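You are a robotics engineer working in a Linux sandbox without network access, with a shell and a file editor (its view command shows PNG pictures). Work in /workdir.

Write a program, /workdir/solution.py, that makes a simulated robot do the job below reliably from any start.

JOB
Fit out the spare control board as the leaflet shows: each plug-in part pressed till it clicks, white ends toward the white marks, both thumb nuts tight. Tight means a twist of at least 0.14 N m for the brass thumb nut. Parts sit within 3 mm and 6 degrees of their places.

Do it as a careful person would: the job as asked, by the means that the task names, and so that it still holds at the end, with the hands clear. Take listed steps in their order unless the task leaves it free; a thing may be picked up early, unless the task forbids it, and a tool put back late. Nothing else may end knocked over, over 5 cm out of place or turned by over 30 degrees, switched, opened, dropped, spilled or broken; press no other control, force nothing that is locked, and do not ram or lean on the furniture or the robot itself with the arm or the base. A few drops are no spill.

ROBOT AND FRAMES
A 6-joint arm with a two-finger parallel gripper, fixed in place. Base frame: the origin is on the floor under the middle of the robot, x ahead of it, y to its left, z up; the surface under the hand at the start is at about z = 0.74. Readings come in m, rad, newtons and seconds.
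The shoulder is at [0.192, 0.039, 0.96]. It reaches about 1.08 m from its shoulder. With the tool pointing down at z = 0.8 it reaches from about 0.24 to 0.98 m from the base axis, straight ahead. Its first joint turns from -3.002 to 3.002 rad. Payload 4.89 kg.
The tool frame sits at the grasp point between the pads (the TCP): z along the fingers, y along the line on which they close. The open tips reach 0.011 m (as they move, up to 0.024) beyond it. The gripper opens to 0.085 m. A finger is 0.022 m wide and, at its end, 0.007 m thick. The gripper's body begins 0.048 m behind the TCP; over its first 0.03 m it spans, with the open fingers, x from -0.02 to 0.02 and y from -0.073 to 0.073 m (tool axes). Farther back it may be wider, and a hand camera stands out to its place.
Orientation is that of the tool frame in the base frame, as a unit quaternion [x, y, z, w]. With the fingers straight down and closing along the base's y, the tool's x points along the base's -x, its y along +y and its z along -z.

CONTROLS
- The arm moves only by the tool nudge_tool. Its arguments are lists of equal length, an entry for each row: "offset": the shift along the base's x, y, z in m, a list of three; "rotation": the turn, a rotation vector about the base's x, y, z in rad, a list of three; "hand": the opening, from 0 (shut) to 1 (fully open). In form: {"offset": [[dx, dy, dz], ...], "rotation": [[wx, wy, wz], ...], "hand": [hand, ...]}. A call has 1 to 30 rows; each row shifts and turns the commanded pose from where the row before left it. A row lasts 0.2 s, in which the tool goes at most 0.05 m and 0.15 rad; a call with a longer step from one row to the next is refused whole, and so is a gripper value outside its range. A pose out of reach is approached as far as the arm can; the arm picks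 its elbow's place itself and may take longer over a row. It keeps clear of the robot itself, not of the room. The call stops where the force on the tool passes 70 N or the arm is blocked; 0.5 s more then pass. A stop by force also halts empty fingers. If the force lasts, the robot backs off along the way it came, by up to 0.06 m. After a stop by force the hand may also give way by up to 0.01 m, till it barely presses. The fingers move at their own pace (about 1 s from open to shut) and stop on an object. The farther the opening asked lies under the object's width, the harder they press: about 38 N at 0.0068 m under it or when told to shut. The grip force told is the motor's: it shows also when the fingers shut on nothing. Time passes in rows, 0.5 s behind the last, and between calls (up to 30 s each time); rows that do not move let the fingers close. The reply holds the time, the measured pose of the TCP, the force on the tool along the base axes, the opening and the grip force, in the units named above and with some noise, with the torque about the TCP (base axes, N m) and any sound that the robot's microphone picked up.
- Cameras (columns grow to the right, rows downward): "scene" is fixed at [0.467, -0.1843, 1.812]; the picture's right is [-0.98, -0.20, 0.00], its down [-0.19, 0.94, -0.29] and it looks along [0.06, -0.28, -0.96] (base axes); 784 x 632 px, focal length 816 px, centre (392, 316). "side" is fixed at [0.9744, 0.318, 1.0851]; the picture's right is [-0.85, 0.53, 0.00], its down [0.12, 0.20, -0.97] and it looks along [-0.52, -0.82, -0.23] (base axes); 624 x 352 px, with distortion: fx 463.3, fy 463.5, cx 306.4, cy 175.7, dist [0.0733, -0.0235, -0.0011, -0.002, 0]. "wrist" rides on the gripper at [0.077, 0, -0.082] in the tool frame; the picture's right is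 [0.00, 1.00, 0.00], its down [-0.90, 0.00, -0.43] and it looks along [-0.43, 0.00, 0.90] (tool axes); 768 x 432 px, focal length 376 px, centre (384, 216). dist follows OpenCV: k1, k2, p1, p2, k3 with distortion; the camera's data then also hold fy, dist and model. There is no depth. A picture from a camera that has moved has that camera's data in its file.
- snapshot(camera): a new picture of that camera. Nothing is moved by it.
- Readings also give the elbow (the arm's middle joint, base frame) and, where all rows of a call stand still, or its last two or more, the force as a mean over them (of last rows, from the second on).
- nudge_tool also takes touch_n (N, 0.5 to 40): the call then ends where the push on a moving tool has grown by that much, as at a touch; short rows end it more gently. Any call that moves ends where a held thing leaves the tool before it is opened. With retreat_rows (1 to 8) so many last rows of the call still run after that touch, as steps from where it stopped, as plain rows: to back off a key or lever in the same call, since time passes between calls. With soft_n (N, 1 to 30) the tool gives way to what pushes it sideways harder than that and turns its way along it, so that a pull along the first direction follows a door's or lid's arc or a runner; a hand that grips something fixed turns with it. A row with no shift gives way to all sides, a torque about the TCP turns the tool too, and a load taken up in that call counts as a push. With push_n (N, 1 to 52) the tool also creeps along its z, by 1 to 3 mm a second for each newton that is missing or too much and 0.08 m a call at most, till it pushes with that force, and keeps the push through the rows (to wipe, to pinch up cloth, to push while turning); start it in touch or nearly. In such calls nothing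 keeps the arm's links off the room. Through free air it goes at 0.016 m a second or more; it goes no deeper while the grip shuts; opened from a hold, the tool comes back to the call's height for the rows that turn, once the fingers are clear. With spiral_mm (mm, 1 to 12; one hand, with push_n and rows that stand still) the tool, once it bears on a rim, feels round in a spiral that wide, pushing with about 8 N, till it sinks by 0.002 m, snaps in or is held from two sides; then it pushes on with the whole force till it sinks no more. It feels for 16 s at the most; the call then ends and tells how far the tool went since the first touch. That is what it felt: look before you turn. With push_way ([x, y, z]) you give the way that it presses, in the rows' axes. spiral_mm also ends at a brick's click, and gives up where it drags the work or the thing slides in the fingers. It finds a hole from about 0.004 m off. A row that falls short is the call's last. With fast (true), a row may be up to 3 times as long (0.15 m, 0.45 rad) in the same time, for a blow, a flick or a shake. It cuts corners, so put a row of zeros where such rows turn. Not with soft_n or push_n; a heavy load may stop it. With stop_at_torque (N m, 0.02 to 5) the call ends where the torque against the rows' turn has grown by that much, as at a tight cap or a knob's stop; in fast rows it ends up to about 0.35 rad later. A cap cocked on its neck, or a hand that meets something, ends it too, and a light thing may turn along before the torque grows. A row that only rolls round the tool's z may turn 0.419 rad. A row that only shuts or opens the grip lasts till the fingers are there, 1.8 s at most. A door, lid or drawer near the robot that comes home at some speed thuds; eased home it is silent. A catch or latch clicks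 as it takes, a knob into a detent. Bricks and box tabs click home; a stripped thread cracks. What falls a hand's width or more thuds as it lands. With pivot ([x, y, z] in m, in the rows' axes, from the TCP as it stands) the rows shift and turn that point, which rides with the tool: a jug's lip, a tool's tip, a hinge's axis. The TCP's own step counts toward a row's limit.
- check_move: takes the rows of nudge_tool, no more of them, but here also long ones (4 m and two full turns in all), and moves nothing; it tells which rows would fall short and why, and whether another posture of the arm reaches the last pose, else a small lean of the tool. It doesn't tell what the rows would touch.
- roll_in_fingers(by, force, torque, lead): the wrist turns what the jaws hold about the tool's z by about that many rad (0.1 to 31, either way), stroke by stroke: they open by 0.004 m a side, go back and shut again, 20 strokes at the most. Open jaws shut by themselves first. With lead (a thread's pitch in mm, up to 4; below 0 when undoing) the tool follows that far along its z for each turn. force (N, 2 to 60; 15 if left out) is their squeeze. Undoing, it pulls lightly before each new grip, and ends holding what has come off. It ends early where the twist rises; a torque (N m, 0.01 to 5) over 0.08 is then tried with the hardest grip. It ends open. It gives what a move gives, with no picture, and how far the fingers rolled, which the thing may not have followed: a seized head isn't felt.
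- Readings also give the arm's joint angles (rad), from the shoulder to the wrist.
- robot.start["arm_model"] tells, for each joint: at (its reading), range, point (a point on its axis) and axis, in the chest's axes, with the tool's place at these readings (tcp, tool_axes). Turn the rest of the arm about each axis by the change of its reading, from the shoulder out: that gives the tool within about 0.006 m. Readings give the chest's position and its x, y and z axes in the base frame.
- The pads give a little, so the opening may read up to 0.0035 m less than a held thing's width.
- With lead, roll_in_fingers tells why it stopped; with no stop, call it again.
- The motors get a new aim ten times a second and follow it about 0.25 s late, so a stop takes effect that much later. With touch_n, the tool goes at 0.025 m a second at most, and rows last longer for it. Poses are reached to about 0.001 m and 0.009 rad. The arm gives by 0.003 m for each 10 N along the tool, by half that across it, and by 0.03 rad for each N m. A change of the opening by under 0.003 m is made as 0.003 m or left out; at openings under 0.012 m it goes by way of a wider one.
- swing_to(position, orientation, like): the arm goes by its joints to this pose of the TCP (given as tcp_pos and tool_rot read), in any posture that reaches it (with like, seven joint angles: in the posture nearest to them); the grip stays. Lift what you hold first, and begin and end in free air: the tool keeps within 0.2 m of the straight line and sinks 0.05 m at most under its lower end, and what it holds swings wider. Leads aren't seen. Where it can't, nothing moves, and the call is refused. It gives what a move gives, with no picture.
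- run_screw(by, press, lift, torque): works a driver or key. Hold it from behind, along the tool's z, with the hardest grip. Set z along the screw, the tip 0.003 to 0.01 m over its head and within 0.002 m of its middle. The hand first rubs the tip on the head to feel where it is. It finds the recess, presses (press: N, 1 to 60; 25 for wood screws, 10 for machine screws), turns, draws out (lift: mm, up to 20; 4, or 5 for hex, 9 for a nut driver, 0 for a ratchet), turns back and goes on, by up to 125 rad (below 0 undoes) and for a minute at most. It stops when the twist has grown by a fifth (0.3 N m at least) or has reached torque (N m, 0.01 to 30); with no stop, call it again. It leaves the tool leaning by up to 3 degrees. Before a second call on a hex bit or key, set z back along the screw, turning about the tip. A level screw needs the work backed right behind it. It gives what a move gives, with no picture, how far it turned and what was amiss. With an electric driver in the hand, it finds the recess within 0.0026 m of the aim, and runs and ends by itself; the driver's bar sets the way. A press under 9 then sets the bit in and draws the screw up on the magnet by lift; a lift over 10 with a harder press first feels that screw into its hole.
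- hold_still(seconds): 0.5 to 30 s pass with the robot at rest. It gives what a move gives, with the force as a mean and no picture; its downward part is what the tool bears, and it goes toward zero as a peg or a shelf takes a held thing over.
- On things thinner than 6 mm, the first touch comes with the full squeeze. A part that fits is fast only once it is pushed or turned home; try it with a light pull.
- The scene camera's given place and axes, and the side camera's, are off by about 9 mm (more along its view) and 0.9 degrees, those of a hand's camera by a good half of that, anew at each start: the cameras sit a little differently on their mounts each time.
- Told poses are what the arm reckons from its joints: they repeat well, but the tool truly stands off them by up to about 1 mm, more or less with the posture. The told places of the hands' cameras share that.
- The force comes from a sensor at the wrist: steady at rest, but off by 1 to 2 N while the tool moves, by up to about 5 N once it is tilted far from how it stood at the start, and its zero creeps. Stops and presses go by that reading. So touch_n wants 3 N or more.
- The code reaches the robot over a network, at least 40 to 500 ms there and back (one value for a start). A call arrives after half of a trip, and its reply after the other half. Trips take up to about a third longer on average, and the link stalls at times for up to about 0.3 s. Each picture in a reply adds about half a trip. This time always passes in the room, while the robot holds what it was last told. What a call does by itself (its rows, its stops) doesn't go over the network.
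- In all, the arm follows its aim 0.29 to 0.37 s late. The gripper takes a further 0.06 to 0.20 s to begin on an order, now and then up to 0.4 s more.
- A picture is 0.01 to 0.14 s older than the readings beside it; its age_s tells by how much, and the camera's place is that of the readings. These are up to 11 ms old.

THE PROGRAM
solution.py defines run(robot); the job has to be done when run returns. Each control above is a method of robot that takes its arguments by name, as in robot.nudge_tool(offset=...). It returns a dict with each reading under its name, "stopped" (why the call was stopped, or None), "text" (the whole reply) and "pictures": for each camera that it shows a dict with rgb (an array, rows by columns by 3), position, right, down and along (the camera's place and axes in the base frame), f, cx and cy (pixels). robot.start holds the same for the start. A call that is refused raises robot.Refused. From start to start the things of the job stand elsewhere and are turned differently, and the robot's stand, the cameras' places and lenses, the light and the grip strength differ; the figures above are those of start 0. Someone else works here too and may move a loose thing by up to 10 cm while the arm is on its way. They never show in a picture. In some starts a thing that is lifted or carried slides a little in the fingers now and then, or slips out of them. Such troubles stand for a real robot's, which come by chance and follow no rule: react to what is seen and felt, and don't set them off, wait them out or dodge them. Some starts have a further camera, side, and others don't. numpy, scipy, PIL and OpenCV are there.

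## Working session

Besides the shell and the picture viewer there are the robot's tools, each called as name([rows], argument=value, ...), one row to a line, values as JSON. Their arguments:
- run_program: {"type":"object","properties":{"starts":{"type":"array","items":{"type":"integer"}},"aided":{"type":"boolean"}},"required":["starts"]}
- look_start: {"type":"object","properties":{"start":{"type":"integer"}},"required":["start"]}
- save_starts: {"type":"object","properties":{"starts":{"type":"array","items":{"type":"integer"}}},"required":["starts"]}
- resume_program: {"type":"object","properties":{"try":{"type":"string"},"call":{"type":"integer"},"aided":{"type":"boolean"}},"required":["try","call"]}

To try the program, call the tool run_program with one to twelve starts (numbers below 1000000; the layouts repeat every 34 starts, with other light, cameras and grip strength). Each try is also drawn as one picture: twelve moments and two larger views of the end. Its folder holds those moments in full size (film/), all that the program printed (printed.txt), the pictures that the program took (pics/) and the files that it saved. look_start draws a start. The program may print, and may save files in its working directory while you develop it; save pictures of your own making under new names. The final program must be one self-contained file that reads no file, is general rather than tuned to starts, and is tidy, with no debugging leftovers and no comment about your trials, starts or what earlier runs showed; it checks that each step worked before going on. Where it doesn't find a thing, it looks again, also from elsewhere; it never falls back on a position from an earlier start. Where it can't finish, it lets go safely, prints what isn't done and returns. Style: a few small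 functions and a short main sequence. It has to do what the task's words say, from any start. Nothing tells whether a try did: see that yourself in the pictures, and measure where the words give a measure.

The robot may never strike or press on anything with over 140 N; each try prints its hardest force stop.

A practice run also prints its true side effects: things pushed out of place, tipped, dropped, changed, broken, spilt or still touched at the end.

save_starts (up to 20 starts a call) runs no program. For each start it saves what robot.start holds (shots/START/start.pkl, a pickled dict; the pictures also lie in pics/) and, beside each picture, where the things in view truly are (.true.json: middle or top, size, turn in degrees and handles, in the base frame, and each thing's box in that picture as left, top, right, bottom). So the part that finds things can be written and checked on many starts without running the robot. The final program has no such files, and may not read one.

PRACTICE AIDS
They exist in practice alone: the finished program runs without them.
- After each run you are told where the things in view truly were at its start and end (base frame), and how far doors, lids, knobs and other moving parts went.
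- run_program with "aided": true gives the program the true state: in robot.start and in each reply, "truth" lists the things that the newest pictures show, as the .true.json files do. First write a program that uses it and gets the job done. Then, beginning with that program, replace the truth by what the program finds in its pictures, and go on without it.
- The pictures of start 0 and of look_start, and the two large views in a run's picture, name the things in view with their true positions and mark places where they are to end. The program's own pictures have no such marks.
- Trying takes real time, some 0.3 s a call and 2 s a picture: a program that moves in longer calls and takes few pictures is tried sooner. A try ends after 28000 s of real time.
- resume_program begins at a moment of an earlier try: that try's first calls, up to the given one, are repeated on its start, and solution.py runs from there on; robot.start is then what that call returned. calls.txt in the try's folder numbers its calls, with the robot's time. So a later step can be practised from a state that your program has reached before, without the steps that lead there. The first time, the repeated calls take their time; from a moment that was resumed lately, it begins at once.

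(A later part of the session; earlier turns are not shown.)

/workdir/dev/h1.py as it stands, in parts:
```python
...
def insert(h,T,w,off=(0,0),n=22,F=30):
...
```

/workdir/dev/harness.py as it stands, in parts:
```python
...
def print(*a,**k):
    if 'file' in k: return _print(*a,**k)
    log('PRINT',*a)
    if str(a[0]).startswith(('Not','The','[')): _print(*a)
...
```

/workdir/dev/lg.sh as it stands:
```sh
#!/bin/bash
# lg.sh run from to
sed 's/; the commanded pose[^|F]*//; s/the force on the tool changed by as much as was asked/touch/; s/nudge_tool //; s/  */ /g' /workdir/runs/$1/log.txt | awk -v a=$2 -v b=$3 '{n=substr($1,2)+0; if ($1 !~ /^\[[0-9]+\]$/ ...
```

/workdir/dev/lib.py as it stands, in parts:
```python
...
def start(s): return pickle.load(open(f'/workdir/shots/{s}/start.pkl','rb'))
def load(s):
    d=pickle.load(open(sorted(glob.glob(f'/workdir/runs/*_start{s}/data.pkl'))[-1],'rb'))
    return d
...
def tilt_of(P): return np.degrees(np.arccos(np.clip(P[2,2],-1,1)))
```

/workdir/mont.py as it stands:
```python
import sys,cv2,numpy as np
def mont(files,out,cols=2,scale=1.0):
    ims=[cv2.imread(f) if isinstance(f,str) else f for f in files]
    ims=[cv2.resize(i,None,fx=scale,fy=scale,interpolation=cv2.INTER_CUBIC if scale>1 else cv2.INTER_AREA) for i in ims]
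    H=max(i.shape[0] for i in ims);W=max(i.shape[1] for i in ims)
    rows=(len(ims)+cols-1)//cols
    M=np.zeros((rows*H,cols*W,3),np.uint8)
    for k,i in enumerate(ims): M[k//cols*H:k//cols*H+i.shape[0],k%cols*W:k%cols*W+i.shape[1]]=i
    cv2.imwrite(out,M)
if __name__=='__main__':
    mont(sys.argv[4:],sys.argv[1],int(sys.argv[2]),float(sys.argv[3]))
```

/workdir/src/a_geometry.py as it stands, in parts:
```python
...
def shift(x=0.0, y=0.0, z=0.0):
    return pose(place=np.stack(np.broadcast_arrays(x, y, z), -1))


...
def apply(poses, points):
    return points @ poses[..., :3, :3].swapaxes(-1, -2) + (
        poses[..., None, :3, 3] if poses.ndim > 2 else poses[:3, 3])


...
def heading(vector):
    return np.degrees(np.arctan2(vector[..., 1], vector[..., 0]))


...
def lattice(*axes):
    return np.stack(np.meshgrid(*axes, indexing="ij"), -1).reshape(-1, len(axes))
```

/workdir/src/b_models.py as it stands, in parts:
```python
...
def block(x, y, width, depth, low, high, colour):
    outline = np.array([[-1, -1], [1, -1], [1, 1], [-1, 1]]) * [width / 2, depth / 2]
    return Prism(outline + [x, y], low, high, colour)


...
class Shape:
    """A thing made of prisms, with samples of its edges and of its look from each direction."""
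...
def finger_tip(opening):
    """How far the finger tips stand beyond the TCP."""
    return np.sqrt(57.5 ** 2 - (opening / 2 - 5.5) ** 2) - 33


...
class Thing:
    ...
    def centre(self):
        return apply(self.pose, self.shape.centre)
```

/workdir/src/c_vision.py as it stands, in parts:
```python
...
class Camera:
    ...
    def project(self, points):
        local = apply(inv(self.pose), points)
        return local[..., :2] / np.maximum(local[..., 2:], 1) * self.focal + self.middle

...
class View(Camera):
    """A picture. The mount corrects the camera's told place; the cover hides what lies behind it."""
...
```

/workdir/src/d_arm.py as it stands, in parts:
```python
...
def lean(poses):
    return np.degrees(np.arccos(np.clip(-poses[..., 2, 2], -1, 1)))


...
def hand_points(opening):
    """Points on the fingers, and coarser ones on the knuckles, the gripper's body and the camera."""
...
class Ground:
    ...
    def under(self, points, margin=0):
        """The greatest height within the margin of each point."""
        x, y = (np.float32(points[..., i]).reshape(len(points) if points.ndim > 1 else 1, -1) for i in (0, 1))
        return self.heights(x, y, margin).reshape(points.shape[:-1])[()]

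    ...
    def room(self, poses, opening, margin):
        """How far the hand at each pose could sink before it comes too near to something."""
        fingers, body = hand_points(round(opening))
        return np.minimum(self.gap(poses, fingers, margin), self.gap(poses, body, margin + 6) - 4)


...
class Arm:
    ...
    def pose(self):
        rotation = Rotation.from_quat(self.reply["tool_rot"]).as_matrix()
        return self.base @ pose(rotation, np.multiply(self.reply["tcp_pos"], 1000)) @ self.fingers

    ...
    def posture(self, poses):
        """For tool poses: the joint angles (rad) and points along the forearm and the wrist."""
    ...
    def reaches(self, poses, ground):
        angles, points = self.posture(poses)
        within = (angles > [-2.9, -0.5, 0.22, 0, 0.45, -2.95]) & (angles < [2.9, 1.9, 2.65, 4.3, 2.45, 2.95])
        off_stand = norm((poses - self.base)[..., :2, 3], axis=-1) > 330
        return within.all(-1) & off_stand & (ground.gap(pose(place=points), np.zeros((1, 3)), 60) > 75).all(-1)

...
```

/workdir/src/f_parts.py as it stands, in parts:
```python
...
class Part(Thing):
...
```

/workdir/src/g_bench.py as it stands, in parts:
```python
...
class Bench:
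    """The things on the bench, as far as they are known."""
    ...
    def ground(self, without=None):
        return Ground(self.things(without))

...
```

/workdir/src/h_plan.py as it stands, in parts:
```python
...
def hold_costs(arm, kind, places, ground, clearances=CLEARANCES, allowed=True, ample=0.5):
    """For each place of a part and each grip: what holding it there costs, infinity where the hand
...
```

```bash
cd /workdir && dev/lg.sh 017_start3 330 640 | grep -v "close_in True\|grip w" | head -120
```

```text
[331] fit stepper driver at [-110.6 -319.9 12.8] tilt 0 merit 2.09 off spot 9 TRUE steppe d[-0.4 -0.5 0.1] tilt 0
[331] inspect NO stepper driver [-110.2 -320.1 8. ]
[339] survey 4 0
[345] fit yellow fuse at [ -9.9 -270.1 15.7] tilt 87 merit 0.34 off spot 7 TRUE brass d[ 0.5 1.4 -8.7] tilt 0
[345] inspect NO yellow fuse [ -12. -273. 20.5]
[351] fit stepper driver at [-110.8 -320.6 12.8] tilt 0 merit 2.00 off spot 9 TRUE steppe d[-0.3 0.1 0.1] tilt 0
[351] inspect NO stepper driver [-104. -325. 7.]
[358] fit stepper driver at [-140.9 -23.2 -1.9] tilt 146 merit 1.28 off spot 14 TRUE steppe d[ 0.7 25.6 18.8] tilt 94
[358] inspect NO stepper driver [-146. -35. 7.]
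[360] inspect NO stepper driver [152. 35. 7.]
[367] fit stepper driver at [-265.1 -233.9 8.2] tilt 96 merit 1.04 off spot 15 TRUE steppe d[ 7.5 -0.5 -0.5] tilt 96
[367] inspect NO stepper driver [-280. -233. 7.]
[374] fit stepper driver at [-110.8 -320.8 12.8] tilt 0 merit 1.83 off spot 24 TRUE steppe d[-0.2 0.4 0.1] tilt 0
[374] inspect NO stepper driver [-134. -319. 7.]
[380] fit stepper driver at [-146.2 -217.6 -5.4] tilt 179 merit 1.40 off spot 15 TRUE orange d[36.6 -4.8 13.2] tilt 90
[380] inspect NO stepper driver [-140. -221. 7.]
[387] fit stepper driver at [-176.9 19.8 14.1] tilt 0 merit 0.38 off spot 17 TRUE steppe d[ 36.8 -17.4 2.7] tilt 94
[387] inspect NO stepper driver [-168. -1. 7.]
[393] fit stepper driver at [ -38.5 -268.5 10.2] tilt 117 merit 0.93 off spot 6 TRUE brass d[29.1 -0.3 -3.2] tilt 0
[393] inspect NO stepper driver [ -36. -267. 7.]
[423] survey 15 0
[429] fit yellow fuse at [132. -45.2 20.9] tilt 170 merit 0.95 off spot 14 TRUE yellow d[ 6.2 -0.6 -12.8] tilt 30
[429] inspect NO yellow fuse [132. -45. 17.4]
[435] fit yellow fuse at [ -10. -269.3 15.7] tilt 87 merit 0.18 off spot 11 TRUE brass d[ 0.7 0.5 -8.7] tilt 0
[435] inspect NO yellow fuse [ -10. -271. 20.5]
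[441] fit yellow fuse at [-90.1 38.8 56.8] tilt 107 merit 0.47 off spot 9 TRUE steppe d[-50.1 -36.4 -40. ] tilt 94
[441] inspect NO yellow fuse [-94. 41. 72.]
[447] fit yellow fuse at [ 110.6 -138.5 15.6] tilt 87 merit 0.12 off spot 8 TRUE brass d[-0.8 0.5 -8.5] tilt 0
[447] inspect NO yellow fuse [ 114. -141. 20.5]
[454] fit stepper driver at [-110.6 -320.3 12.8] tilt 0 merit 2.12 off spot 9 TRUE steppe d[-0.4 -0.1 0.1] tilt 0
[484] survey 15 25
[490] fit yellow fuse at [ -9.6 -269.2 15.7] tilt 87 merit 0.19 off spot 11 TRUE brass d[ 0.3 0.4 -8.7] tilt 0
[490] inspect NO yellow fuse [ -8. -267. 20.5]
[496] fit yellow fuse at [ 109.8 -138.7 15.7] tilt 87 merit 0.29 off spot 8 TRUE brass d[ 0. 0.7 -8.5] tilt 0
[496] inspect NO yellow fuse [ 110. -137. 20.5]
[502] fit yellow fuse at [130.4 -48.1 22.5] tilt 157 merit 1.17 off spot 5 TRUE yellow d[ 7.8 2.3 -14.4] tilt 30
[502] inspect NO yellow fuse [132. -47. 17.4]
[508] fit yellow fuse at [-86.4 38.4 52.8] tilt 126 merit 0.46 off spot 11 TRUE steppe d[-53.7 -36. -36. ] tilt 94
[508] inspect NO yellow fuse [-94. 43. 72.]
[514] fit yellow fuse at [90.2 39.6 54.5] tilt 175 merit 0.33 off spot 12 TRUE yellow d[ 48. -85.4 -46.3] tilt 30
[514] inspect NO yellow fuse [96. 45. 61.]
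[561] survey 24 0
[567] fit yellow fuse at [ -3.4 -270.6 8.9] tilt 170 merit 0.52 off spot 12 TRUE brass d[-6. 1.8 -1.9] tilt 0
[567] inspect NO yellow fuse [ -12. -269. 20.5]
[573] fit yellow fuse at [133.4 -46. 21.8] tilt 174 merit 1.08 off spot 5 TRUE yellow d[ 4.8 0.2 -13.6] tilt 30
[573] inspect NO yellow fuse [132. -45. 17.4]
[579] fit yellow fuse at [ 109.5 -137.7 15.7] tilt 87 merit 0.20 off spot 5 TRUE brass d[ 0.3 -0.2 -8.5] tilt 0
[579] inspect NO yellow fuse [ 108. -137. 20.5]
[585] fit yellow fuse at [-88.2 39.5 56.3] tilt 128 merit 0.49 off spot 8 TRUE steppe d[-52. -37.1 -39.4] tilt 94
[585] inspect NO yellow fuse [-96. 43. 72.]
[592] fit yellow fuse at [100.5 50.1 68.4] tilt 136 merit 0.28 off spot 9 TRUE yellow d[ 37.7 -95.9 -60.2] tilt 30
[592] inspect NO yellow fuse [96. 43. 72.]
[592] PLAN stepper driver [-14. 104. 8.] tilt 96 pick +3 w23+8 -> +3 +12 rest96 [-197. -330.] tip [3. 0. 8.8]
[594] track sup 0.79 shift [-0. 0.7 0.1] TRUE steppe d[ 0. -0.4 -0.5] tilt 96
[601] heard: thud|stopped in row 25: the held thing left the toolF [0.6 0.4 0.2] w 0.0
[601] PRINT stepper driver: it was lost on the way
[606] inspect NO stepper driver [-209. -331.5 8. ]
[614] survey 4 0
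[620] fit yellow fuse at [ -10.5 -270.5 4.3] tilt 6 merit 0.57 off spot 17 TRUE brass d[1.1 1.7 2.7] tilt 0
[620] inspect NO yellow fuse [ -8. -279. 20.5]
[626] fit stepper driver at [-197.3 -289.2 10.2] tilt 117 merit 2.83 off spot 4 TRUE steppe d[ 0.1 0.2 -0.4] tilt 118
```

```bash
cd /workdir && python3 mont.py /tmp/a.png 2 1.4 runs/017_start3/ov/{0109,0189,0268,0429,0331,0374}_fit.jpg && dev/lg.sh 017_start3 626 3400 | grep  "PLAN\|PRINT\|heard\|since" | head -70
```

```text
[810] PLAN stepper driver [-140. 2. 17.] tilt 92 pick -17 w23+12 -> -5 +12 rest96 [-279. -324.] tip [-6. 0. 6.3]
[833] PLAN stepper driver [-291. -330. 8.] tilt 96 pick +66 w23+12 -> -29 +12 rest0 [-290. -330.] tip [ 1.8 -0. 6.6]
[1070] PLAN stepper driver [-111. -320. 13.] tilt 0 pick +0 w23+12 -> +0 +12 SEAT [-57. 42.] tip [ 0. -0. 7.9]
[1085] the tool went since the first touch: [-0.0009, 0.0001, -0.0028]|stopped in row 3: it sank and bears again, or is held from two sidesF [1.6 0.2 1.2] w 22.8
[1086] the tool went since the first touch: [-0.0001, -0.0003, -0.0059]|heard: snap|stopped in row 3: it sank and bears again, or is held from two sidesF [1.3 1.1 1.7] w 22.8
[1090] PLAN stepper driver [-258. -235. 8.] tilt 96 pick -4 w23+12 -> -4 +12 rest96 [ 190. -163.] tip [-5.9 0. 10.4]
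[1100] PRINT stepper driver: it was lost on the way
[1318] PLAN stepper driver [-204. -201. 8.] tilt 96 pick -4 w23+12 -> -4 +12 rest96 [ 190. -163.] tip [-5.9 0. 10.4]
[1342] PLAN stepper driver [ 190. -151. 8.] tilt 96 pick +66 w23+12 -> -29 +12 rest0 [ 190. -150.] tip [ 1.8 -0. 6.6]
[1366] PLAN stepper driver [ 192. -151. 9.] tilt 179 pick -19 w17+12 -> +67 +12 rest92 [ 179. -144.] tip [-0. -1.3 14.6]
[1789] PLAN stepper driver [-291. -330. 13.] tilt 0 pick +0 w23+12 -> +0 +12 SEAT [-19. 42.] tip [-3. -0. 7.9]
[1798] heard: thud|stopped in row 14: the held thing left the toolF [1.3 0.5 0.1] w 0.0
[1798] PRINT stepper driver: it was lost on the way
[2194] PLAN stepper driver [-260. -137. 10.] tilt 117 pick -2 w17+12 -> +59 +12 rest180 [-320. -330.] tip [-0. 7.1 15.6]
[2204] PRINT stepper driver: it was lost on the way
[2213] PLAN stepper driver [-270. -178. 13.] tilt 0 pick +0 w23+12 -> +0 +12 SEAT [-19. 42.] tip [-3. -0. 7.9]
[2227] the tool went since the first touch: [-0.001, -0.0009, -0.0051]|heard: snap|stopped in row 3: it sank and bears again, or is held from two sidesF [2.6 0.7 2.2] w 22.8
[2231] PLAN stepper driver [-197. -289. 10.] tilt 117 pick -22 w17+12 -> +39 +12 rest180 [-240. -240.] tip [-0. -3.9 13.9]
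[2254] PLAN stepper driver [-240. -240. 13.] tilt 179 pick -40 w17+12 -> +46 +12 rest93 [-240. -253.] tip [-0. 1.6 15.9]
[2636] PLAN stepper driver [-239. -240. 11.] tilt 92 pick +63 w17+12 -> -29 +12 rest0 [-240. -240.] tip [0. 1.5 6.8]
[2660] PLAN stepper driver [-241. -240. 13.] tilt 0 pick +0 w23+12 -> +0 +12 SEAT [19. 42.] tip [-0. -0. 7.9]
[2674] the tool went since the first touch: [-0.001, 0.0006, -0.0052]|heard: snap|stopped in row 3: it sank and bears again, or is held from two sidesF [ 3.5 -0.1 2.1] w 22.8
[2678] PLAN processor [-367.3 148.4 8. ] NONE
[2678] PRINT processor: the fingers find no room at it
[2687] PLAN processor [-367.4 148.4 8. ] NONE
[2687] PRINT processor: the fingers find no room at it
[2695] PLAN processor [-367.4 148.4 8. ] NONE
[2695] PRINT processor: the fingers find no room at it
[2703] PLAN processor [-367.4 148.4 8. ] NONE
[2703] PRINT processor: the fingers find no room at it
[2711] PLAN processor [-367.3 148.4 8. ] NONE
[2711] PRINT processor: the fingers find no room at it
[2719] PLAN processor [-367.5 148.4 8. ] NONE
[2719] PRINT processor: the fingers find no room at it
[2727] PLAN processor [-367.3 148.5 8. ] NONE
[2727] PRINT processor: the fingers find no room at it
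[2735] PLAN processor [-367.5 148.4 8. ] NONE
[2735] PRINT processor: the fingers find no room at it
[2743] PLAN processor [-367.4 148.4 8. ] NONE
[2743] PRINT processor: the fingers find no room at it
[2751] PLAN processor [-367.4 148.5 8. ] NONE
[2751] PRINT processor: the fingers find no room at it
[2759] PLAN processor [-367.5 148.4 8. ] NONE
[2759] PRINT processor: the fingers find no room at it
[2767] PLAN processor [-367.4 148.4 8. ] NONE
[2767] PRINT processor: the fingers find no room at it
[2775] PLAN processor [-367.5 148.4 8. ] NONE
[2775] PRINT processor: the fingers find no room at it
[2783] PLAN processor [-367.4 148.5 8. ] NONE
[2783] PRINT processor: the fingers find no room at it
[2791] PLAN relay [-145. 109. 9.] tilt 89 pick -20 w20+8 -> -20 +12 rest89 [-254. -240.] tip [ 2.8 -0. 18. ]
[2815] PLAN relay [-242. -239. 8.] tilt 89 pick -30 w20+12 -> +59 +12 rest0 [-240. -240.] tip [ 1.1 0. 12.9]
[2838] PLAN relay [-240. -240. 14.] tilt 0 pick +0 w20+12 -> +0 +12 SEAT [-22. -34.] tip [-0. -0. 8.]
[2852] the tool went since the first touch: [-0.0006, -0.0014, -0.0053]|heard: snap|stopped in row 3: it sank and bears again, or is held from two sidesF [ 3.8 -0.1 2.5] w 20.4
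[2856] PLAN relay [-109. -222. 8.] tilt 89 pick +70 w20+12 -> -20 +12 SEAT [ 18. -34.] tip [-4.1 0. 10.7]
[2867] PRINT relay: it has slid in the fingers
[3295] PLAN relay [-137. -239. 14.] tilt 0 pick +0 w20+12 -> +0 +12 SEAT [ 18. -34.] tip [ 0. -0. 8.]
[3310] the tool went since the first touch: [-0.0005, -0.0011, -0.0051]|heard: snap|stopped in row 3: it sank and bears again, or is held from two sidesF [2.9 0.4 3. ] w 20.4
[3314] PLAN red fuse [ 26. -174. 2.] tilt 87 pick +57 w19+12 -> -29 +8 SEAT [ 56. -34.] tip [-7.8 -0. 7.7]
[3329] the tool went since the first touch: [-0.0004, -0.0003, -0.0077]|heard: snap|stopped in row 3: it sank and bears again, or is held from two sidesF [ 1.8 -2.2 0.6] w 19.2
[3333] PLAN blue fuse [ 50. -123. 2.] tilt 87 pick +2 w19+12 -> +3 +12 rest87 [-148. -245.] tip [ 1.5 0. 15.2]
[3357] PLAN blue fuse [-140. -240. 2.] tilt 87 pick +67 w19+12 -> -20 +12 SEAT [ 83. -34.] tip [-8.5 -0. 9.2]
[3374] the tool went since the first touch: [0.0011, -0.0027, -0.0114]|heard: snap|stopped in row 3: it sank and bears again, or is held from two sidesF [ 1.9 -1.7 0.8] w 19.2
[3379] PRINT Not done: stepper driver, processor, yellow fuse, hood, thumb nut, thumb nut
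```

View /tmp/a.png

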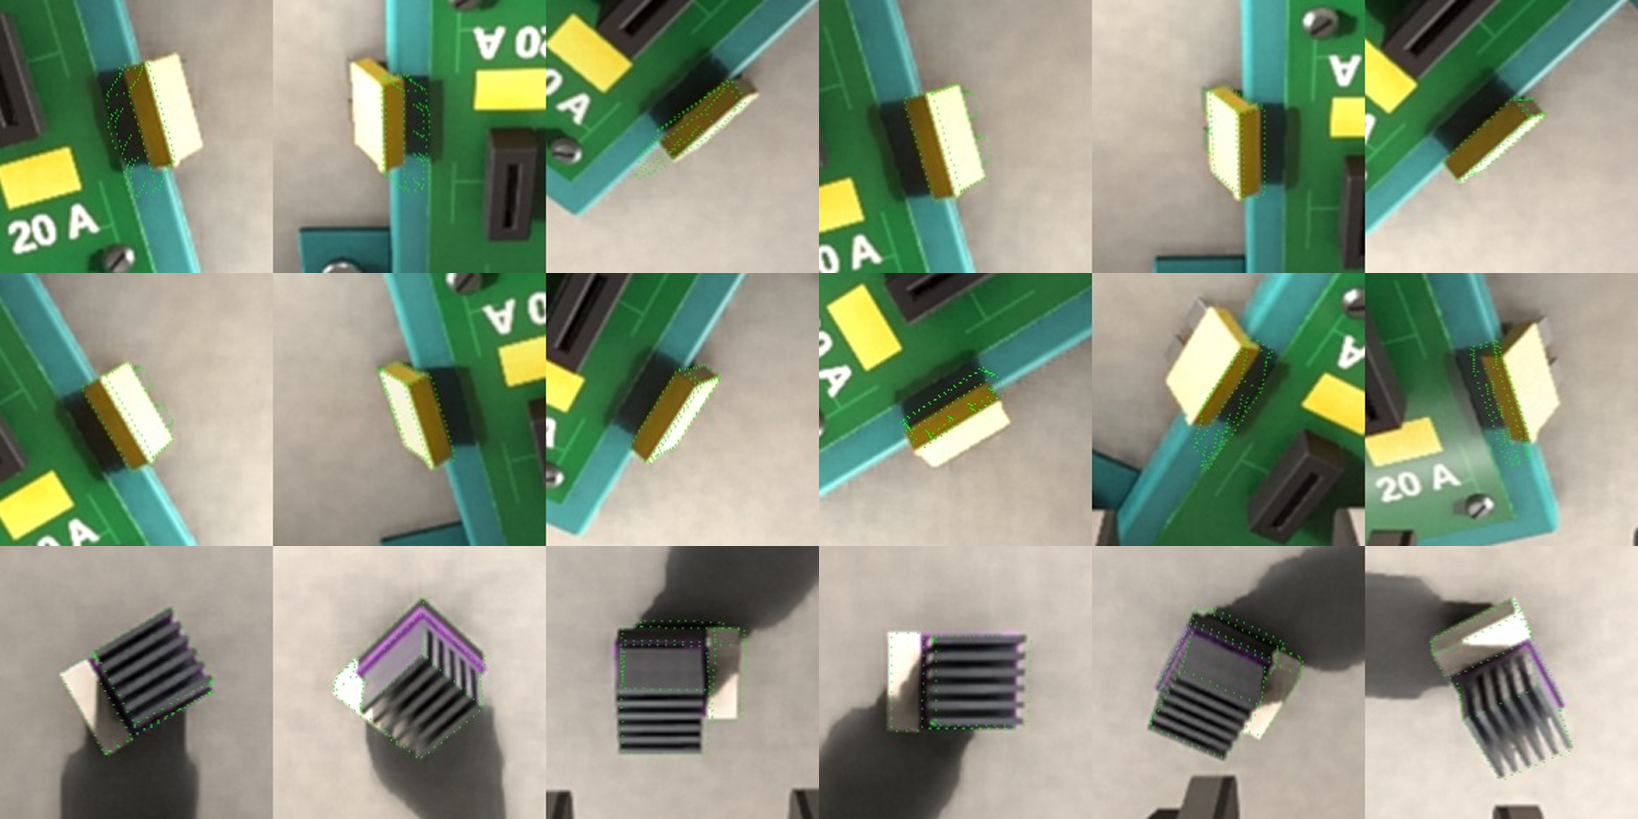

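```bash
cd /workdir/dev && cat >> lib.py <<'E'
NAMED=dict(BOARD=BOARD,LEAFLET=LEAFLET,MODULE_HOLDER=MODULE_HOLDER,HOOD_HOLDER=HOOD_HOLDER)
def load_state(run,n):
    f='/workdir/runs/%s/state/%04d.pkl'%(run,n)
    d,fx,ps=pickle.load(open(f,'rb')); arm=Arm.__new__(Arm); arm.__dict__.update(d)
    b=Bench(arm)
    b.fixtures=[b.board]+[Thing(NAMED[n] if isinstance(n,str) else Shape([block(*(n[0]+n[1])[:2]/2,*(n[1]-n[0])[:2],n[0][2],n[1][2],NONE)],10),P) for n,P in fx[1:]]
    for k,P,s in ps: p=Part(KINDS[k],P); p.seated=s; b.parts.append(p)
    return b
def near(b,x,y): return min(b.parts,key=lambda p:norm(p.centre[:2]-[x,y]))
def sg(H): return '%+d'%(lean(H)*np.sign(H[2,0]+1e-6))
def say(part,mv):
    if mv is None: return print('NONE')
    goal=mv.goal@inv(mv.hand)@part.pose
    print('PLAN',part.kind.name,part.centre.round(),'tilt %d'%tilt_of(part.pose),f'pick {sg(mv.hand)} w{mv.width:.0f}+{mv.opening-mv.width:.0f} -> {sg(mv.goal)} +{mv.release-mv.width:.0f}','SEAT' if mv.to_seat else 'rest%d'%tilt_of(goal),goal[:2,3].round(),'tip',apply(inv(part.pose)@mv.hand,Z*finger_tip(mv.width)))
E
cat > t17.py <<'E'
from lib import *
b=load_state('017_start3',2678); arm=b.arm; p=near(b,-367,148); g=b.ground(p)
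G,W,C=p.kind.grips; H=p.pose@G
ok=lean(H)<72
ang,pts=arm.posture(H)
for name,m in (('reach',arm.reaches(H,g)),('reach50',arm.reaches(shift(z=50)@H,g))):
    print(name,sorted(set((int(w),sg(h)) for w,h in zip(W[m&ok],H[m&ok]))))
for w in set(W):
    m=(W==w)&ok; r=g.room(H[m],w+5,1); print(w,sorted(set(sg(h) for h in H[m][r>.3])))
for h,a,w,pt in zip(H,ang,W,pts):
    if w<30 and 25<lean(h)<72 and h[2,3]<1e9 and abs(norm((inv(p.pose)@h)[:3,3]+(inv(p.pose)@h)[:3,2]*finger_tip(w)-[0,0,9.4])-3)<.1 and h[:2,2]@(h[:2,3]-arm.base[:2,3])>0: print(sg(h),a,pt[:,2])
print([ (t.pose[:3,3],heading(t.pose[:3,0])) for t in b.fixtures])
E
python3 t17.py
```

```text
reach [(20, '+29'), (20, '+39'), (20, '-29'), (20, '-39')]
reach50 [(20, '+29'), (20, '+39'), (20, '+49'), (20, '-29'), (20, '-39'), (20, '-49')]
48.6 ['+0', '+19', '+30', '+40', '+50', '+60', '+70', '+9', '-20', '-30', '-40', '-9']
20.8 ['+0', '+19', '+30', '+40', '+50', '+60', '+70', '+9', '-20', '-30', '-40', '-9']
+29 [0.57 1.41 0.42 2.3  1.35 2.75] [238.61 192.34 192.47]
+29 [0.57 1.41 0.4  2.29 1.35 2.75] [242.7  196.43 196.56]
+29 [0.57 1.43 0.37 2.28 1.36 2.75] [237.51 191.21 191.34]
+29 [0.57 1.43 0.35 2.27 1.36 2.75] [241.61 195.3  195.43]
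+39 [0.55 1.35 0.65 2.64 1.28 2.78] [211.54 151.46 151.59]
+39 [0.55 1.34 0.65 2.64 1.28 2.78] [215.77 155.69 155.81]
+39 [0.55 1.36 0.62 2.63 1.28 2.78] [211.17 151.05 151.18]
+39 [0.55 1.36 0.62 2.62 1.28 2.78] [215.4  155.27 155.4 ]
+49 [0.53 1.36 0.75 2.93 1.21 2.82] [178.34 105.66 105.79]
+49 [0.53 1.35 0.76 2.93 1.21 2.82] [182.56 109.89 110.02]
+49 [0.53 1.37 0.73 2.91 1.21 2.82] [178.71 105.99 106.12]
+49 [0.53 1.36 0.73 2.91 1.21 2.82] [182.93 110.22 110.35]
+59 [0.52 1.42 0.77 3.18 1.15 2.88] [140.    56.36  56.49]
+59 [0.52 1.41 0.78 3.18 1.15 2.88] [144.1   60.46  60.6 ]
+59 [0.52 1.43 0.74 3.16 1.15 2.88] [141.1   57.42  57.55]
+59 [0.52 1.42 0.76 3.17 1.15 2.88] [145.2   61.53  61.66]
+69 [0.51 1.52 0.69 3.39 1.1  2.96] [97.69  5.35  5.48]
+69 [0.5  1.51 0.71 3.4  1.1  2.95] [101.54   9.2    9.33]
+69 [0.51 1.53 0.67 3.38 1.1  2.96] [99.49  7.12  7.25]
+69 [0.51 1.52 0.69 3.38 1.1  2.96] [103.33  10.98  11.11]
-69 [ 0.51  1.52  0.69  3.38  1.1  -0.19] [103.33  10.98  11.11]
-69 [ 0.5   1.51  0.71  3.4   1.1  -0.19] [101.54   9.2    9.33]
-69 [ 0.51  1.53  0.67  3.38  1.1  -0.19] [99.49  7.12  7.25]
-69 [ 0.51  1.52  0.69  3.39  1.1  -0.19] [97.69  5.35  5.48]
-59 [ 0.52  1.42  0.76  3.17  1.15 -0.26] [145.2   61.53  61.66]
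-59 [ 0.52  1.41  0.78  3.18  1.15 -0.26] [144.1   60.46  60.6 ]
-59 [ 0.52  1.43  0.74  3.16  1.15 -0.26] [141.1   57.42  57.55]
-59 [ 0.52  1.42  0.77  3.18  1.15 -0.26] [140.    56.36  56.49]
-49 [ 0.53  1.36  0.73  2.91  1.21 -0.32] [182.93 110.22 110.35]
-49 [ 0.53  1.35  0.76  2.93  1.21 -0.32] [182.56 109.89 110.02]
-49 [ 0.53  1.37  0.73  2.91  1.21 -0.32] [178.71 105.99 106.12]
-49 [ 0.53  1.36  0.75  2.93  1.21 -0.32] [178.34 105.66 105.79]
-39 [ 0.55  1.36  0.62  2.62  1.28 -0.36] [215.4  155.27 155.4 ]
-39 [ 0.55  1.34  0.65  2.64  1.28 -0.36] [215.77 155.69 155.81]
-39 [ 0.55  1.36  0.62  2.63  1.28 -0.36] [211.17 151.05 151.18]
-39 [ 0.55  1.35  0.65  2.64  1.28 -0.36] [211.54 151.46 151.59]
-29 [ 0.57  1.43  0.35  2.27  1.36 -0.39] [241.61 195.3  195.43]
-29 [ 0.57  1.41  0.4   2.29  1.35 -0.39] [242.7  196.43 196.56]
-29 [ 0.57  1.43  0.37  2.28  1.36 -0.39] [237.51 191.21 191.34]
-29 [ 0.57  1.41  0.42  2.3   1.35 -0.39] [238.61 192.34 192.47]
[(array([0., 0., 0.]), np.float64(0.0)), (array([-82.89, 144.37,   0.  ]), np.float64(1.6479522624764897)), (array([-240.05,   -6.66,    0.  ]), np.float64(0.23702602814840767)), (array([272.49,  20.79,  -0.  ]), np.float64(24.47448764664697)), (array([0., 0., 0.]), np.float64(0.0))]
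```

```bash
cd /workdir/dev && cat > t17.py <<'E'
from lib import *
b=load_state('017_start3',2678); arm=b.arm; p=near(b,-367,148); g=b.ground(p)
G,W,C=p.kind.grips; H=p.pose@G
now,op=hold_costs(arm,p.kind,p.pose[None],g); print(np.isfinite(now).sum())
m=arm.reaches(H,g)&arm.reaches(shift(z=50)@H,g)&(lean(H)<72)
print(m.sum(), np.sort(g.room(H[m],25,0))[::-1][:10])
for h in H[m][::6]:
    f,bd=hand_points(25); print(sg(h),apply(inv(p.pose)@h,Z*finger_tip(21)),g.gap(h,f,0),g.gap(h,bd,6)-4)
print(g.under(lattice(np.arange(-400,-200,20),np.arange(100,200,20),[0])).reshape(10,5).T.round())
E
python3 t17.py
```

```text
0
342 [-17.78 -17.78 -17.81 -17.81 -19.78 -19.78 -19.8  -19.8  -20.22 -20.22]
+29 [  0.   -11.9    6.01] 0.6873149871826172 -23.306610107421875
+29 [ 0.   -7.4  -1.79] -7.106912612915039 -34.999267578125
+29 [-0.   -9.3   7.51] 2.187314987182617 -23.751922607421875
+29 [ 0.   -4.8  -0.29] -5.606912612915039 -32.647705078125
+29 [ 0.   -6.7   9.01] 3.687314987182617 -26.158172607421875
+29 [ 0.   -2.2   1.21] -4.106912612915039 -35.046142578125
+29 [ 0.   -4.1  10.51] 5.187314987182617 -23.806610107421875
+29 [-0.    0.4   2.71] -2.606912612915039 -35.499267578125
+29 [ 0.   -1.5  12.01] 6.687314987182617 -24.251922607421875
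+29 [0.   3.   4.21] -1.106912612915039 -28.288330078125
+29 [-0.    1.84 12.21] 6.888277053833008 -27.95720672607422
+29 [-0.    6.34  4.41] -0.9059505462646484 -32.102996826171875
+29 [ 0.    5.94 11.11] 5.790201187133789 -25.406845092773438
+29 [ 0.    8.54 12.61] 7.290201187133789 -25.852157592773438
+39 [ 0.   -8.23  0.54] -6.3657917976379395 -27.56131935119629
+39 [ 0.   -7.86  4.77] -2.139294147491455 -23.33482551574707
+39 [ 0.   -2.08 -2.12] -9.033695220947266 -33.608299255371094
+39 [ 0.   -2.67  3.25] -3.6581311225891113 -26.27960968017578
+39 [-0.    3.11 -3.64] -10.552532196044922 -39.02557373046875
+39 [0.   0.59 4.03] -2.878836154937744 -29.39875030517578
+39 [ 0.    6.37 -2.86] -9.773235321044922 -42.14471435546875
+39 [-0.    2.89  5.96] -0.950472354888916 -29.42351531982422
+39 [-0.    8.67 -0.93] -7.844873905181885 -40.79265594482422
+39 [0.   5.19 7.89] 0.9778895378112793 -29.440460205078125
+39 [ 0.   10.97  0.99] -5.916510105133057 -40.817420959472656
+39 [0.   9.41 7.52] 0.6081194877624512 -34.29279327392578
+39 [ 0.    8.82 12.89] 5.983682155609131 -26.96410369873047
+39 [ 0.  14.6  6. ] -0.9107174873352051 -39.71006774902344
+39 [-0.   15.94  9.08] 2.1667113304138184 -38.58576202392578
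-39 [-0.   14.97 10.23] 3.3157782554626465 -35.48357391357422
-39 [ 0.    9.78 11.74] 4.834615230560303 -30.06629180908203
-39 [ 0.   15.57  4.85] -2.059784412384033 -42.812255859375
-39 [0.   9.41 7.52] 0.6081194877624512 -34.29279327392578
-39 [-0.    1.33 12.48] 5.574157238006592 -20.945755004882812
-39 [0.   7.11 5.59] -1.320244312286377 -33.69171905517578
-39 [-0.   -0.97 10.56] 3.6457934379577637 -20.928810119628906
-39 [-0.    4.82  3.66] -3.2486062049865723 -33.666954040527344
-39 [-0.   -3.27  8.63] 1.7174315452575684 -20.90404510498047
-39 [0.   2.52 1.73] -5.1769700050354 -33.65000915527344
-39 [-0.   -5.57  6.7 ] -0.21093225479125977 -20.88709259033203
-39 [ 0.    0.22 -0.2 ] -7.105331897735596 -33.625244140625
-39 [ 0.   -6.9   3.62] -3.288361072540283 -26.437013626098633
-39 [ 0.   -1.11 -3.27] -10.182762145996094 -34.757362365722656
-39 [ 0.   -6.31 -1.75] -8.663923263549805 -27.386962890625
-29 [ 0.    5.19 12.41] 7.089239120483398 -22.154678344726562
-29 [-0.    9.69  4.61] -0.7049884796142578 -35.80047607421875
-29 [0.   5.59 5.71] 0.39308738708496094 -30.803955078125
-29 [ 0.   -1.5  12.01] 6.687314987182617 -24.251922607421875
-29 [0.   3.   4.21] -1.106912612915039 -28.288330078125
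-29 [ 0.   -4.1  10.51] 5.187314987182617 -23.806610107421875
-29 [-0.    0.4   2.71] -2.606912612915039 -35.499267578125
-29 [-0.   -6.7   9.01] 3.687314987182617 -26.158172607421875
-29 [ 0.   -2.2   1.21] -4.106912612915039 -35.046142578125
-29 [-0.   -9.3   7.51] 2.187314987182617 -23.751922607421875
-29 [-0.   -4.8  -0.29] -5.606912612915039 -32.647705078125
-29 [  0.   -11.9    6.01] 0.6873149871826172 -23.306610107421875
-29 [ 0.   -7.4  -1.79] -7.106912612915039 -34.999267578125
[[ 0.  0.  0.  0.  0.  0. 14. 14. 14. 14.]
 [ 0.  0.  0.  0.  0.  0.  0.  0.  0.  0.]
 [ 0.  0.  0.  0.  0.  0.  3.  1.  0.  0.]
 [ 0.  0.  0.  0.  0.  0. 42. 40. 39. 38.]
 [ 0.  0.  0.  0.  0.  0. 81. 80. 78. 77.]]
```

```bash
cd /workdir && ls runs/017_start3/film | tail -3; python3 - <<'E'
import sys; sys.path.insert(0,'/workdir/dev')
import os; os.chdir('/workdir/dev')
from lib import *
ims=[]
for run,s,n in (('017_start3',3,286),('017_start1',1,552),('017_start2',2,687)):
    b=load_state(run,n); v=View(start(s)['pictures']['scene'],b.arm.base); im=v.rgb[...,::-1].copy()
    for x in range(-600,701,100):
        for y in range(-600,401,100):
            q=v.project(np.array([x,y,0.])); cv2.circle(im,tuple(map(int,q)),2,(0,0,255) if x and y else (255,0,0),-1)
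    ims.append(im)
cv2.imwrite('/tmp/a.png',cv2.resize(np.hstack(ims),None,fx=.8,fy=.8,interpolation=cv2.INTER_AREA))
E
```

```text
09_5388s.png
10_6624s.png
11_7823s.png
```

View /tmp/a.png

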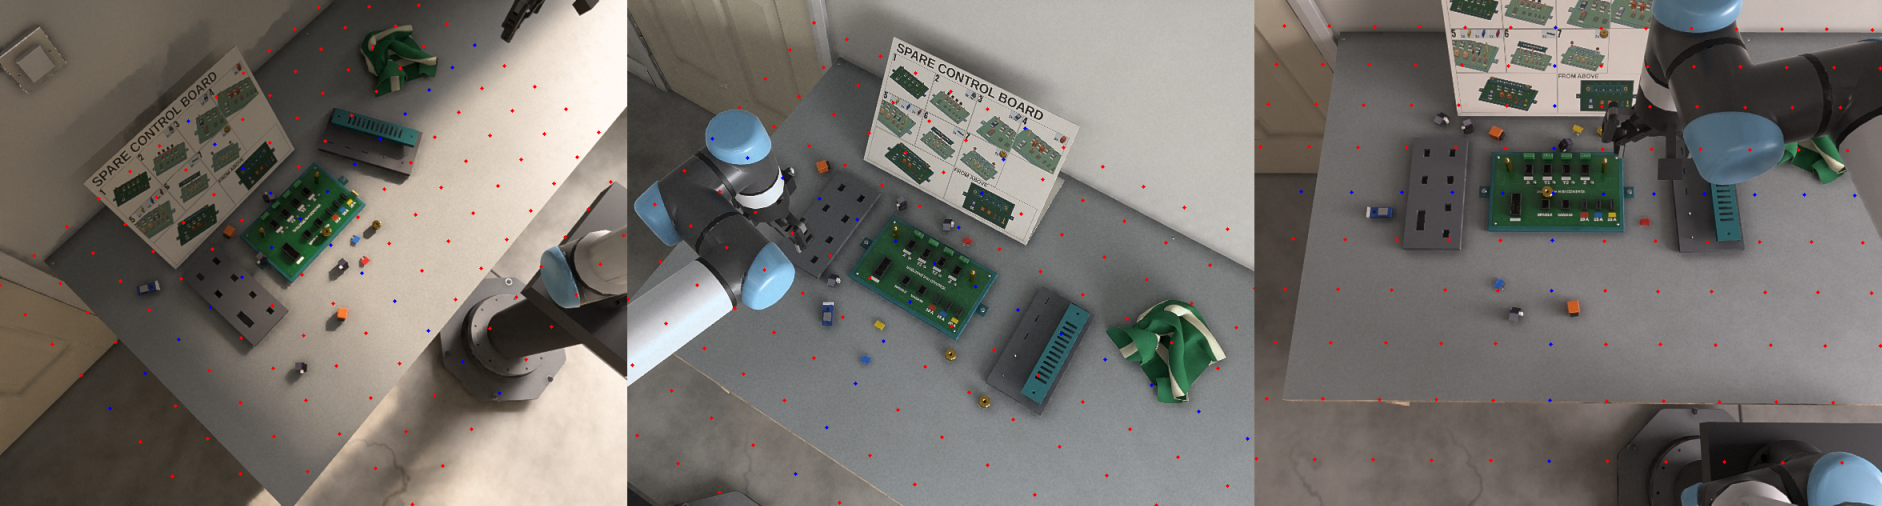

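```bash
cd /workdir && dev/lg.sh 017_start3 1090 1106; dev/lg.sh 017_start3 1342 1392|grep -v NO;  dev/lg.sh 017_start3 2194 2213; dev/lg.sh 017_start3 2856 2885 | grep -v NO; grep -B8 -A6 "has slid" runs/017_start2/log.txt | cut -c1-150; ls runs/017_start3/ov/{11,13,220,286}*track* runs/017_start2/ov/0[1-4]*track* | tr '\n' ' '
```

```text
[1090] track sup 0.76 shift [-0.2 -1.2 -0.1] TRUE steppe d[-0.2 1.2 0.3] tilt 0
[1090] PLAN stepper driver [-258. -235. 8.] tilt 96 pick -4 w23+12 -> -4 +12 rest96 [ 190. -163.] tip [-5.9 0. 10.4]
[1092] track sup 0.77 shift [ 0.3 0.1 -0.1] TRUE steppe d[-0.2 0.3 -0.6] tilt 96
[1095] close_in True miss [0. 0.9 0.3] 0.2 deg
[1096] stopped in row 9: touchF [0.5 0.3 0.3] w 34.8
[1098] grip w 22.8 F [-0.8 0.2 0.1]
[1100] stopped in row 6: the held thing left the toolF [ 0.4 0.7 -0.3] w 0.0
[1100] PRINT stepper driver: it was lost on the way
[1105] inspect NO stepper driver [ -98. -158.4 8. ]
[1342] fit stepper driver at [ 190. -150.7 8.4] tilt 96 merit 2.11 off spot 4 TRUE steppe d[-0.1 1.3 -0.2] tilt 90
[1342] PLAN stepper driver [ 190. -151. 8.] tilt 96 pick +66 w23+12 -> -29 +12 rest0 [ 190. -150.] tip [ 1.8 -0. 6.6]
[1344] track sup 0.72 shift [-0. 0.1 -0.1] TRUE steppe d[-0. 1.2 -0.1] tilt 90
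[1347] close_in True miss [ 0.2 -0. 0. ] 0.6 deg
[1348] stopped in row 8: touchF [ 3.8 -3.3 0.2] w 34.8
[1350] grip w 22.8 F [ 3. 3.4 -0.2]
[1353] track sup 0.72 shift [0.2 0.6 0.7] TRUE steppe d[-1.1 -0.1 -0.4] tilt 6
[1355] close_in True miss [ 0.3 -0.8 -0.6] 0.6 deg
[1356] stopped in row 8: touchF [1.4 2.9 4.1] w 22.8
[1366] fit stepper driver at [ 191.5 -151.3 8.5] tilt 179 merit 2.30 off spot 6 TRUE steppe d[ 0.4 -0.1 4.7] tilt 0
[1366] PLAN stepper driver [ 192. -151. 9.] tilt 179 pick -19 w17+12 -> +67 +12 rest92 [ 179. -144.] tip [-0. -1.3 14.6]
[1368] track sup 0.59 shift [ 0.5 -1.3 1.3] TRUE steppe d[-0.1 1.2 3.3] tilt 0
[1372] close_in True miss [-0. 0.2 -0.1] 0.4 deg
[1373] grip w 16.3 F [-0.4 1.4 1.7]
[1377] track sup 0.35 shift [0.7 0.9 0.2] TRUE steppe d[-4.1 -0.1 1.7] tilt 87
[1379] close_in True miss [-0.2 0.7 0.6] 0.1 deg
[1380] stopped in row 3: touchF [4.4 0.3 6.1] w 16.3
[2194] fit stepper driver at [-139.3 -40.7 -6.9] tilt 157 merit 1.34 off spot 22 TRUE steppe d[81.9 82.7 34.9] tilt 0
[2194] inspect NO stepper driver [-144. -61. 7.]
[2194] PLAN stepper driver [-260. -137. 10.] tilt 117 pick -2 w17+12 -> +59 +12 rest180 [-320. -330.] tip [-0. 7.1 15.6]
[2196] track sup 0.82 shift [-0.2 0.8 0.2] TRUE steppe d[ 0.4 -0.8 -0.2] tilt 118
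[2199] close_in True miss [-0.1 0.1 -0.2] 0.4 deg
[2200] stopped in row 7: touchF [1.4 0.9 1.8] w 28.8
[2202] grip w 16.3 F [-0.4 1.6 1.5]
[2204] stopped in row 4: the held thing left the toolF [ 1.9 -0.1 0.5] w 0.0
[2204] PRINT stepper driver: it was lost on the way
[2213] fit stepper driver at [-269.6 -178.4 12.8] tilt 0 merit 2.18 off spot 11 TRUE steppe d[ 0.7 -0. -0.1] tilt 0
[2213] PLAN stepper driver [-270. -178. 13.] tilt 0 pick +0 w23+12 -> +0 +12 SEAT [-19. 42.] tip [-3. -0. 7.9]
[2856] track sup 0.85 shift [ 0.4 -0.9 0.1] TRUE orange d[-0.3 1.1 -0.2] tilt 2
[2856] PLAN relay [-109. -222. 8.] tilt 89 pick +70 w20+12 -> -20 +12 SEAT [ 18. -34.] tip [-4.1 0. 10.7]
[2858] track sup 0.75 shift [ 0.1 -1.1 0.5] TRUE orange d[-0.5 1.1 -1.1] tilt 90
[2861] close_in True miss [ 0.2 -0.7 -0.2] 0.2 deg
[2862] stopped in row 6: touchF [ 2. -5.6 -1.9] w 32.4
[2864] grip w 20.4 F [ 6.2 2.3 -3.2]
[2867] track sup 0.47 shift [ 1.8 -0.9 1.8] TRUE orange d[ 1.7 1.7 -1.3] tilt 0
[2867] PRINT relay: it has slid in the fingers
[2871] close_in True miss [ 0.4 0.1 -0.3] 0.3 deg
[2872] stopped in row 10: touchF [3. 1.9 3.8] w 20.4
[2881] fit relay at [-137.2 -239.2 14. ] tilt 0 merit 1.87 off spot 8 TRUE orange d[ 0.7 -0.4 -0.1] tilt 0
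[233]     nudge_tool the tool went since the first touch: [-0.0003, -0.0007, -0.0024]|heard: snap|stopped in row 3: it sank and bears again, or is hel
[233]    press_home at [ 1.6 -1.   0.6] F [-0.5  1.5  2.2]
[237]   track sup 0.78 shift [ 0.5 -0.6  0.2] TRUE steppe d[ 0.3  0.6 -0.4] tilt 3
[237] PLAN stepper driver [ 17. 103.  10.] tilt 117 pick -12 w17+12 -> +50 +12 rest179 [ -90. -320.] tip [ 0.   6.9 15.3]
[239]   track sup 0.77 shift [-0.1 -0.  -0.1] TRUE steppe d[ 1.2  0.4 -0.5] tilt 118
[242]   close_in True miss [ 0.3 -0.4  0.1] 0.4 deg
[244]   grip w 16.4 F [-0.2 -0.3  1.9]
[247]   track sup 0.75 shift [-0.4  2.7 -1.2] TRUE steppe d[0.2 0.4 2. ] tilt 179
[247] PRINT stepper driver: it has slid in the fingers
[251]   close_in True miss [ 0.4 -0.3 -0.6] 0.2 deg
[252]     nudge_tool stopped in row 11: the force on the tool changed by as much as was asked; the commanded pose now lies on the row's line, as far a
[262]   fit stepper driver at [ -90.  -319.7   10.2] tilt 118 merit 3.16 off spot 7 TRUE steppe d[ 0.8  0.7 -0.4] tilt 118
[262] PLAN stepper driver [ -90. -320.   10.] tilt 118 pick -12 w17+12 -> +50 +12 rest180 [ -90. -320.] tip [-0.  -5.7 14.2]
[264]   track sup 0.81 shift [-0.1  0.5  0.4] TRUE steppe d[ 0.9  0.2 -0.8] tilt 118
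[267]   close_in True miss [-0.4  0.7 -0.2] 0.3 deg
runs/017_start2/ov/0173_track.jpg runs/017_start2/ov/0181_track.jpg runs/017_start2/ov/0196_track.jpg runs/017_start2/ov/0205_track.jpg runs/017_start2/ov/0219_track.jpg runs/017_start2/ov/0228_track.jpg runs/017_start2/ov/0237_track.jpg runs/017_start2/ov/0239_track.jpg runs/017_start2/ov/0247_track.jpg runs/017_start2/ov/0264_track.jpg runs/017_start2/ov/0273_track.jpg runs/017_start2/ov/0287_track.jpg runs/017_start2/ov/0295_track.jpg runs/017_start2/ov/0309_track.jpg runs/017_start2/ov/0318_track.jpg runs/017_start2/ov/0333_track.jpg runs/017_start2/ov/0341_track.jpg runs/017_start2/ov/0349_track.jpg runs/017_start2/ov/0351_track.jpg runs/017_start2/ov/0359_track.jpg runs/017_start2/ov/0374_track.jpg runs/017_start2/ov/0383_track.jpg runs/017_start2/ov/0397_track.jpg runs/017_start2/ov/0406_track.jpg runs/017_start2/ov/0414_track.jpg runs/017_start2/ov/0417_track.jpg runs/017_start2/ov/0425_track.jpg runs/017_start2/ov/0439_track.jpg runs/017_start2/ov/0448_track.jpg runs/017_start2/ov/0462_track.jpg runs/017_start2/ov/0471_track.jpg runs/017_start2/ov/0480_track.jpg runs/017_start2/ov/0482_track.jpg runs/017_start2/ov/0490_track.jpg runs/017_start2/ov/0498_track.jpg runs/017_start3/ov/1320_track.jpg runs/017_start3/ov/1329_track.jpg runs/017_start3/ov/1344_track.jpg runs/017_start3/ov/1353_track.jpg runs/017_start3/ov/1368_track.jpg runs/017_start3/ov/1377_track.jpg runs/017_start3/ov/2867_track.jpg ls: cannot access 'runs/017_start3/ov/11*track*': No such file or directory
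ls: cannot access 'runs/017_start3/ov/220*track*': No such file or directory
```

```bash
cd /workdir && python3 mont.py /tmp/a.png 6 1.0 runs/017_start3/ov/{2867,2858,1353,1377,1368}_track.jpg runs/014_start1/ov/{0608,0679,0632,0721,0584,0656}_track.jpg runs/017_start2/ov/0247_track.jpg
```

```text
(no output)
```

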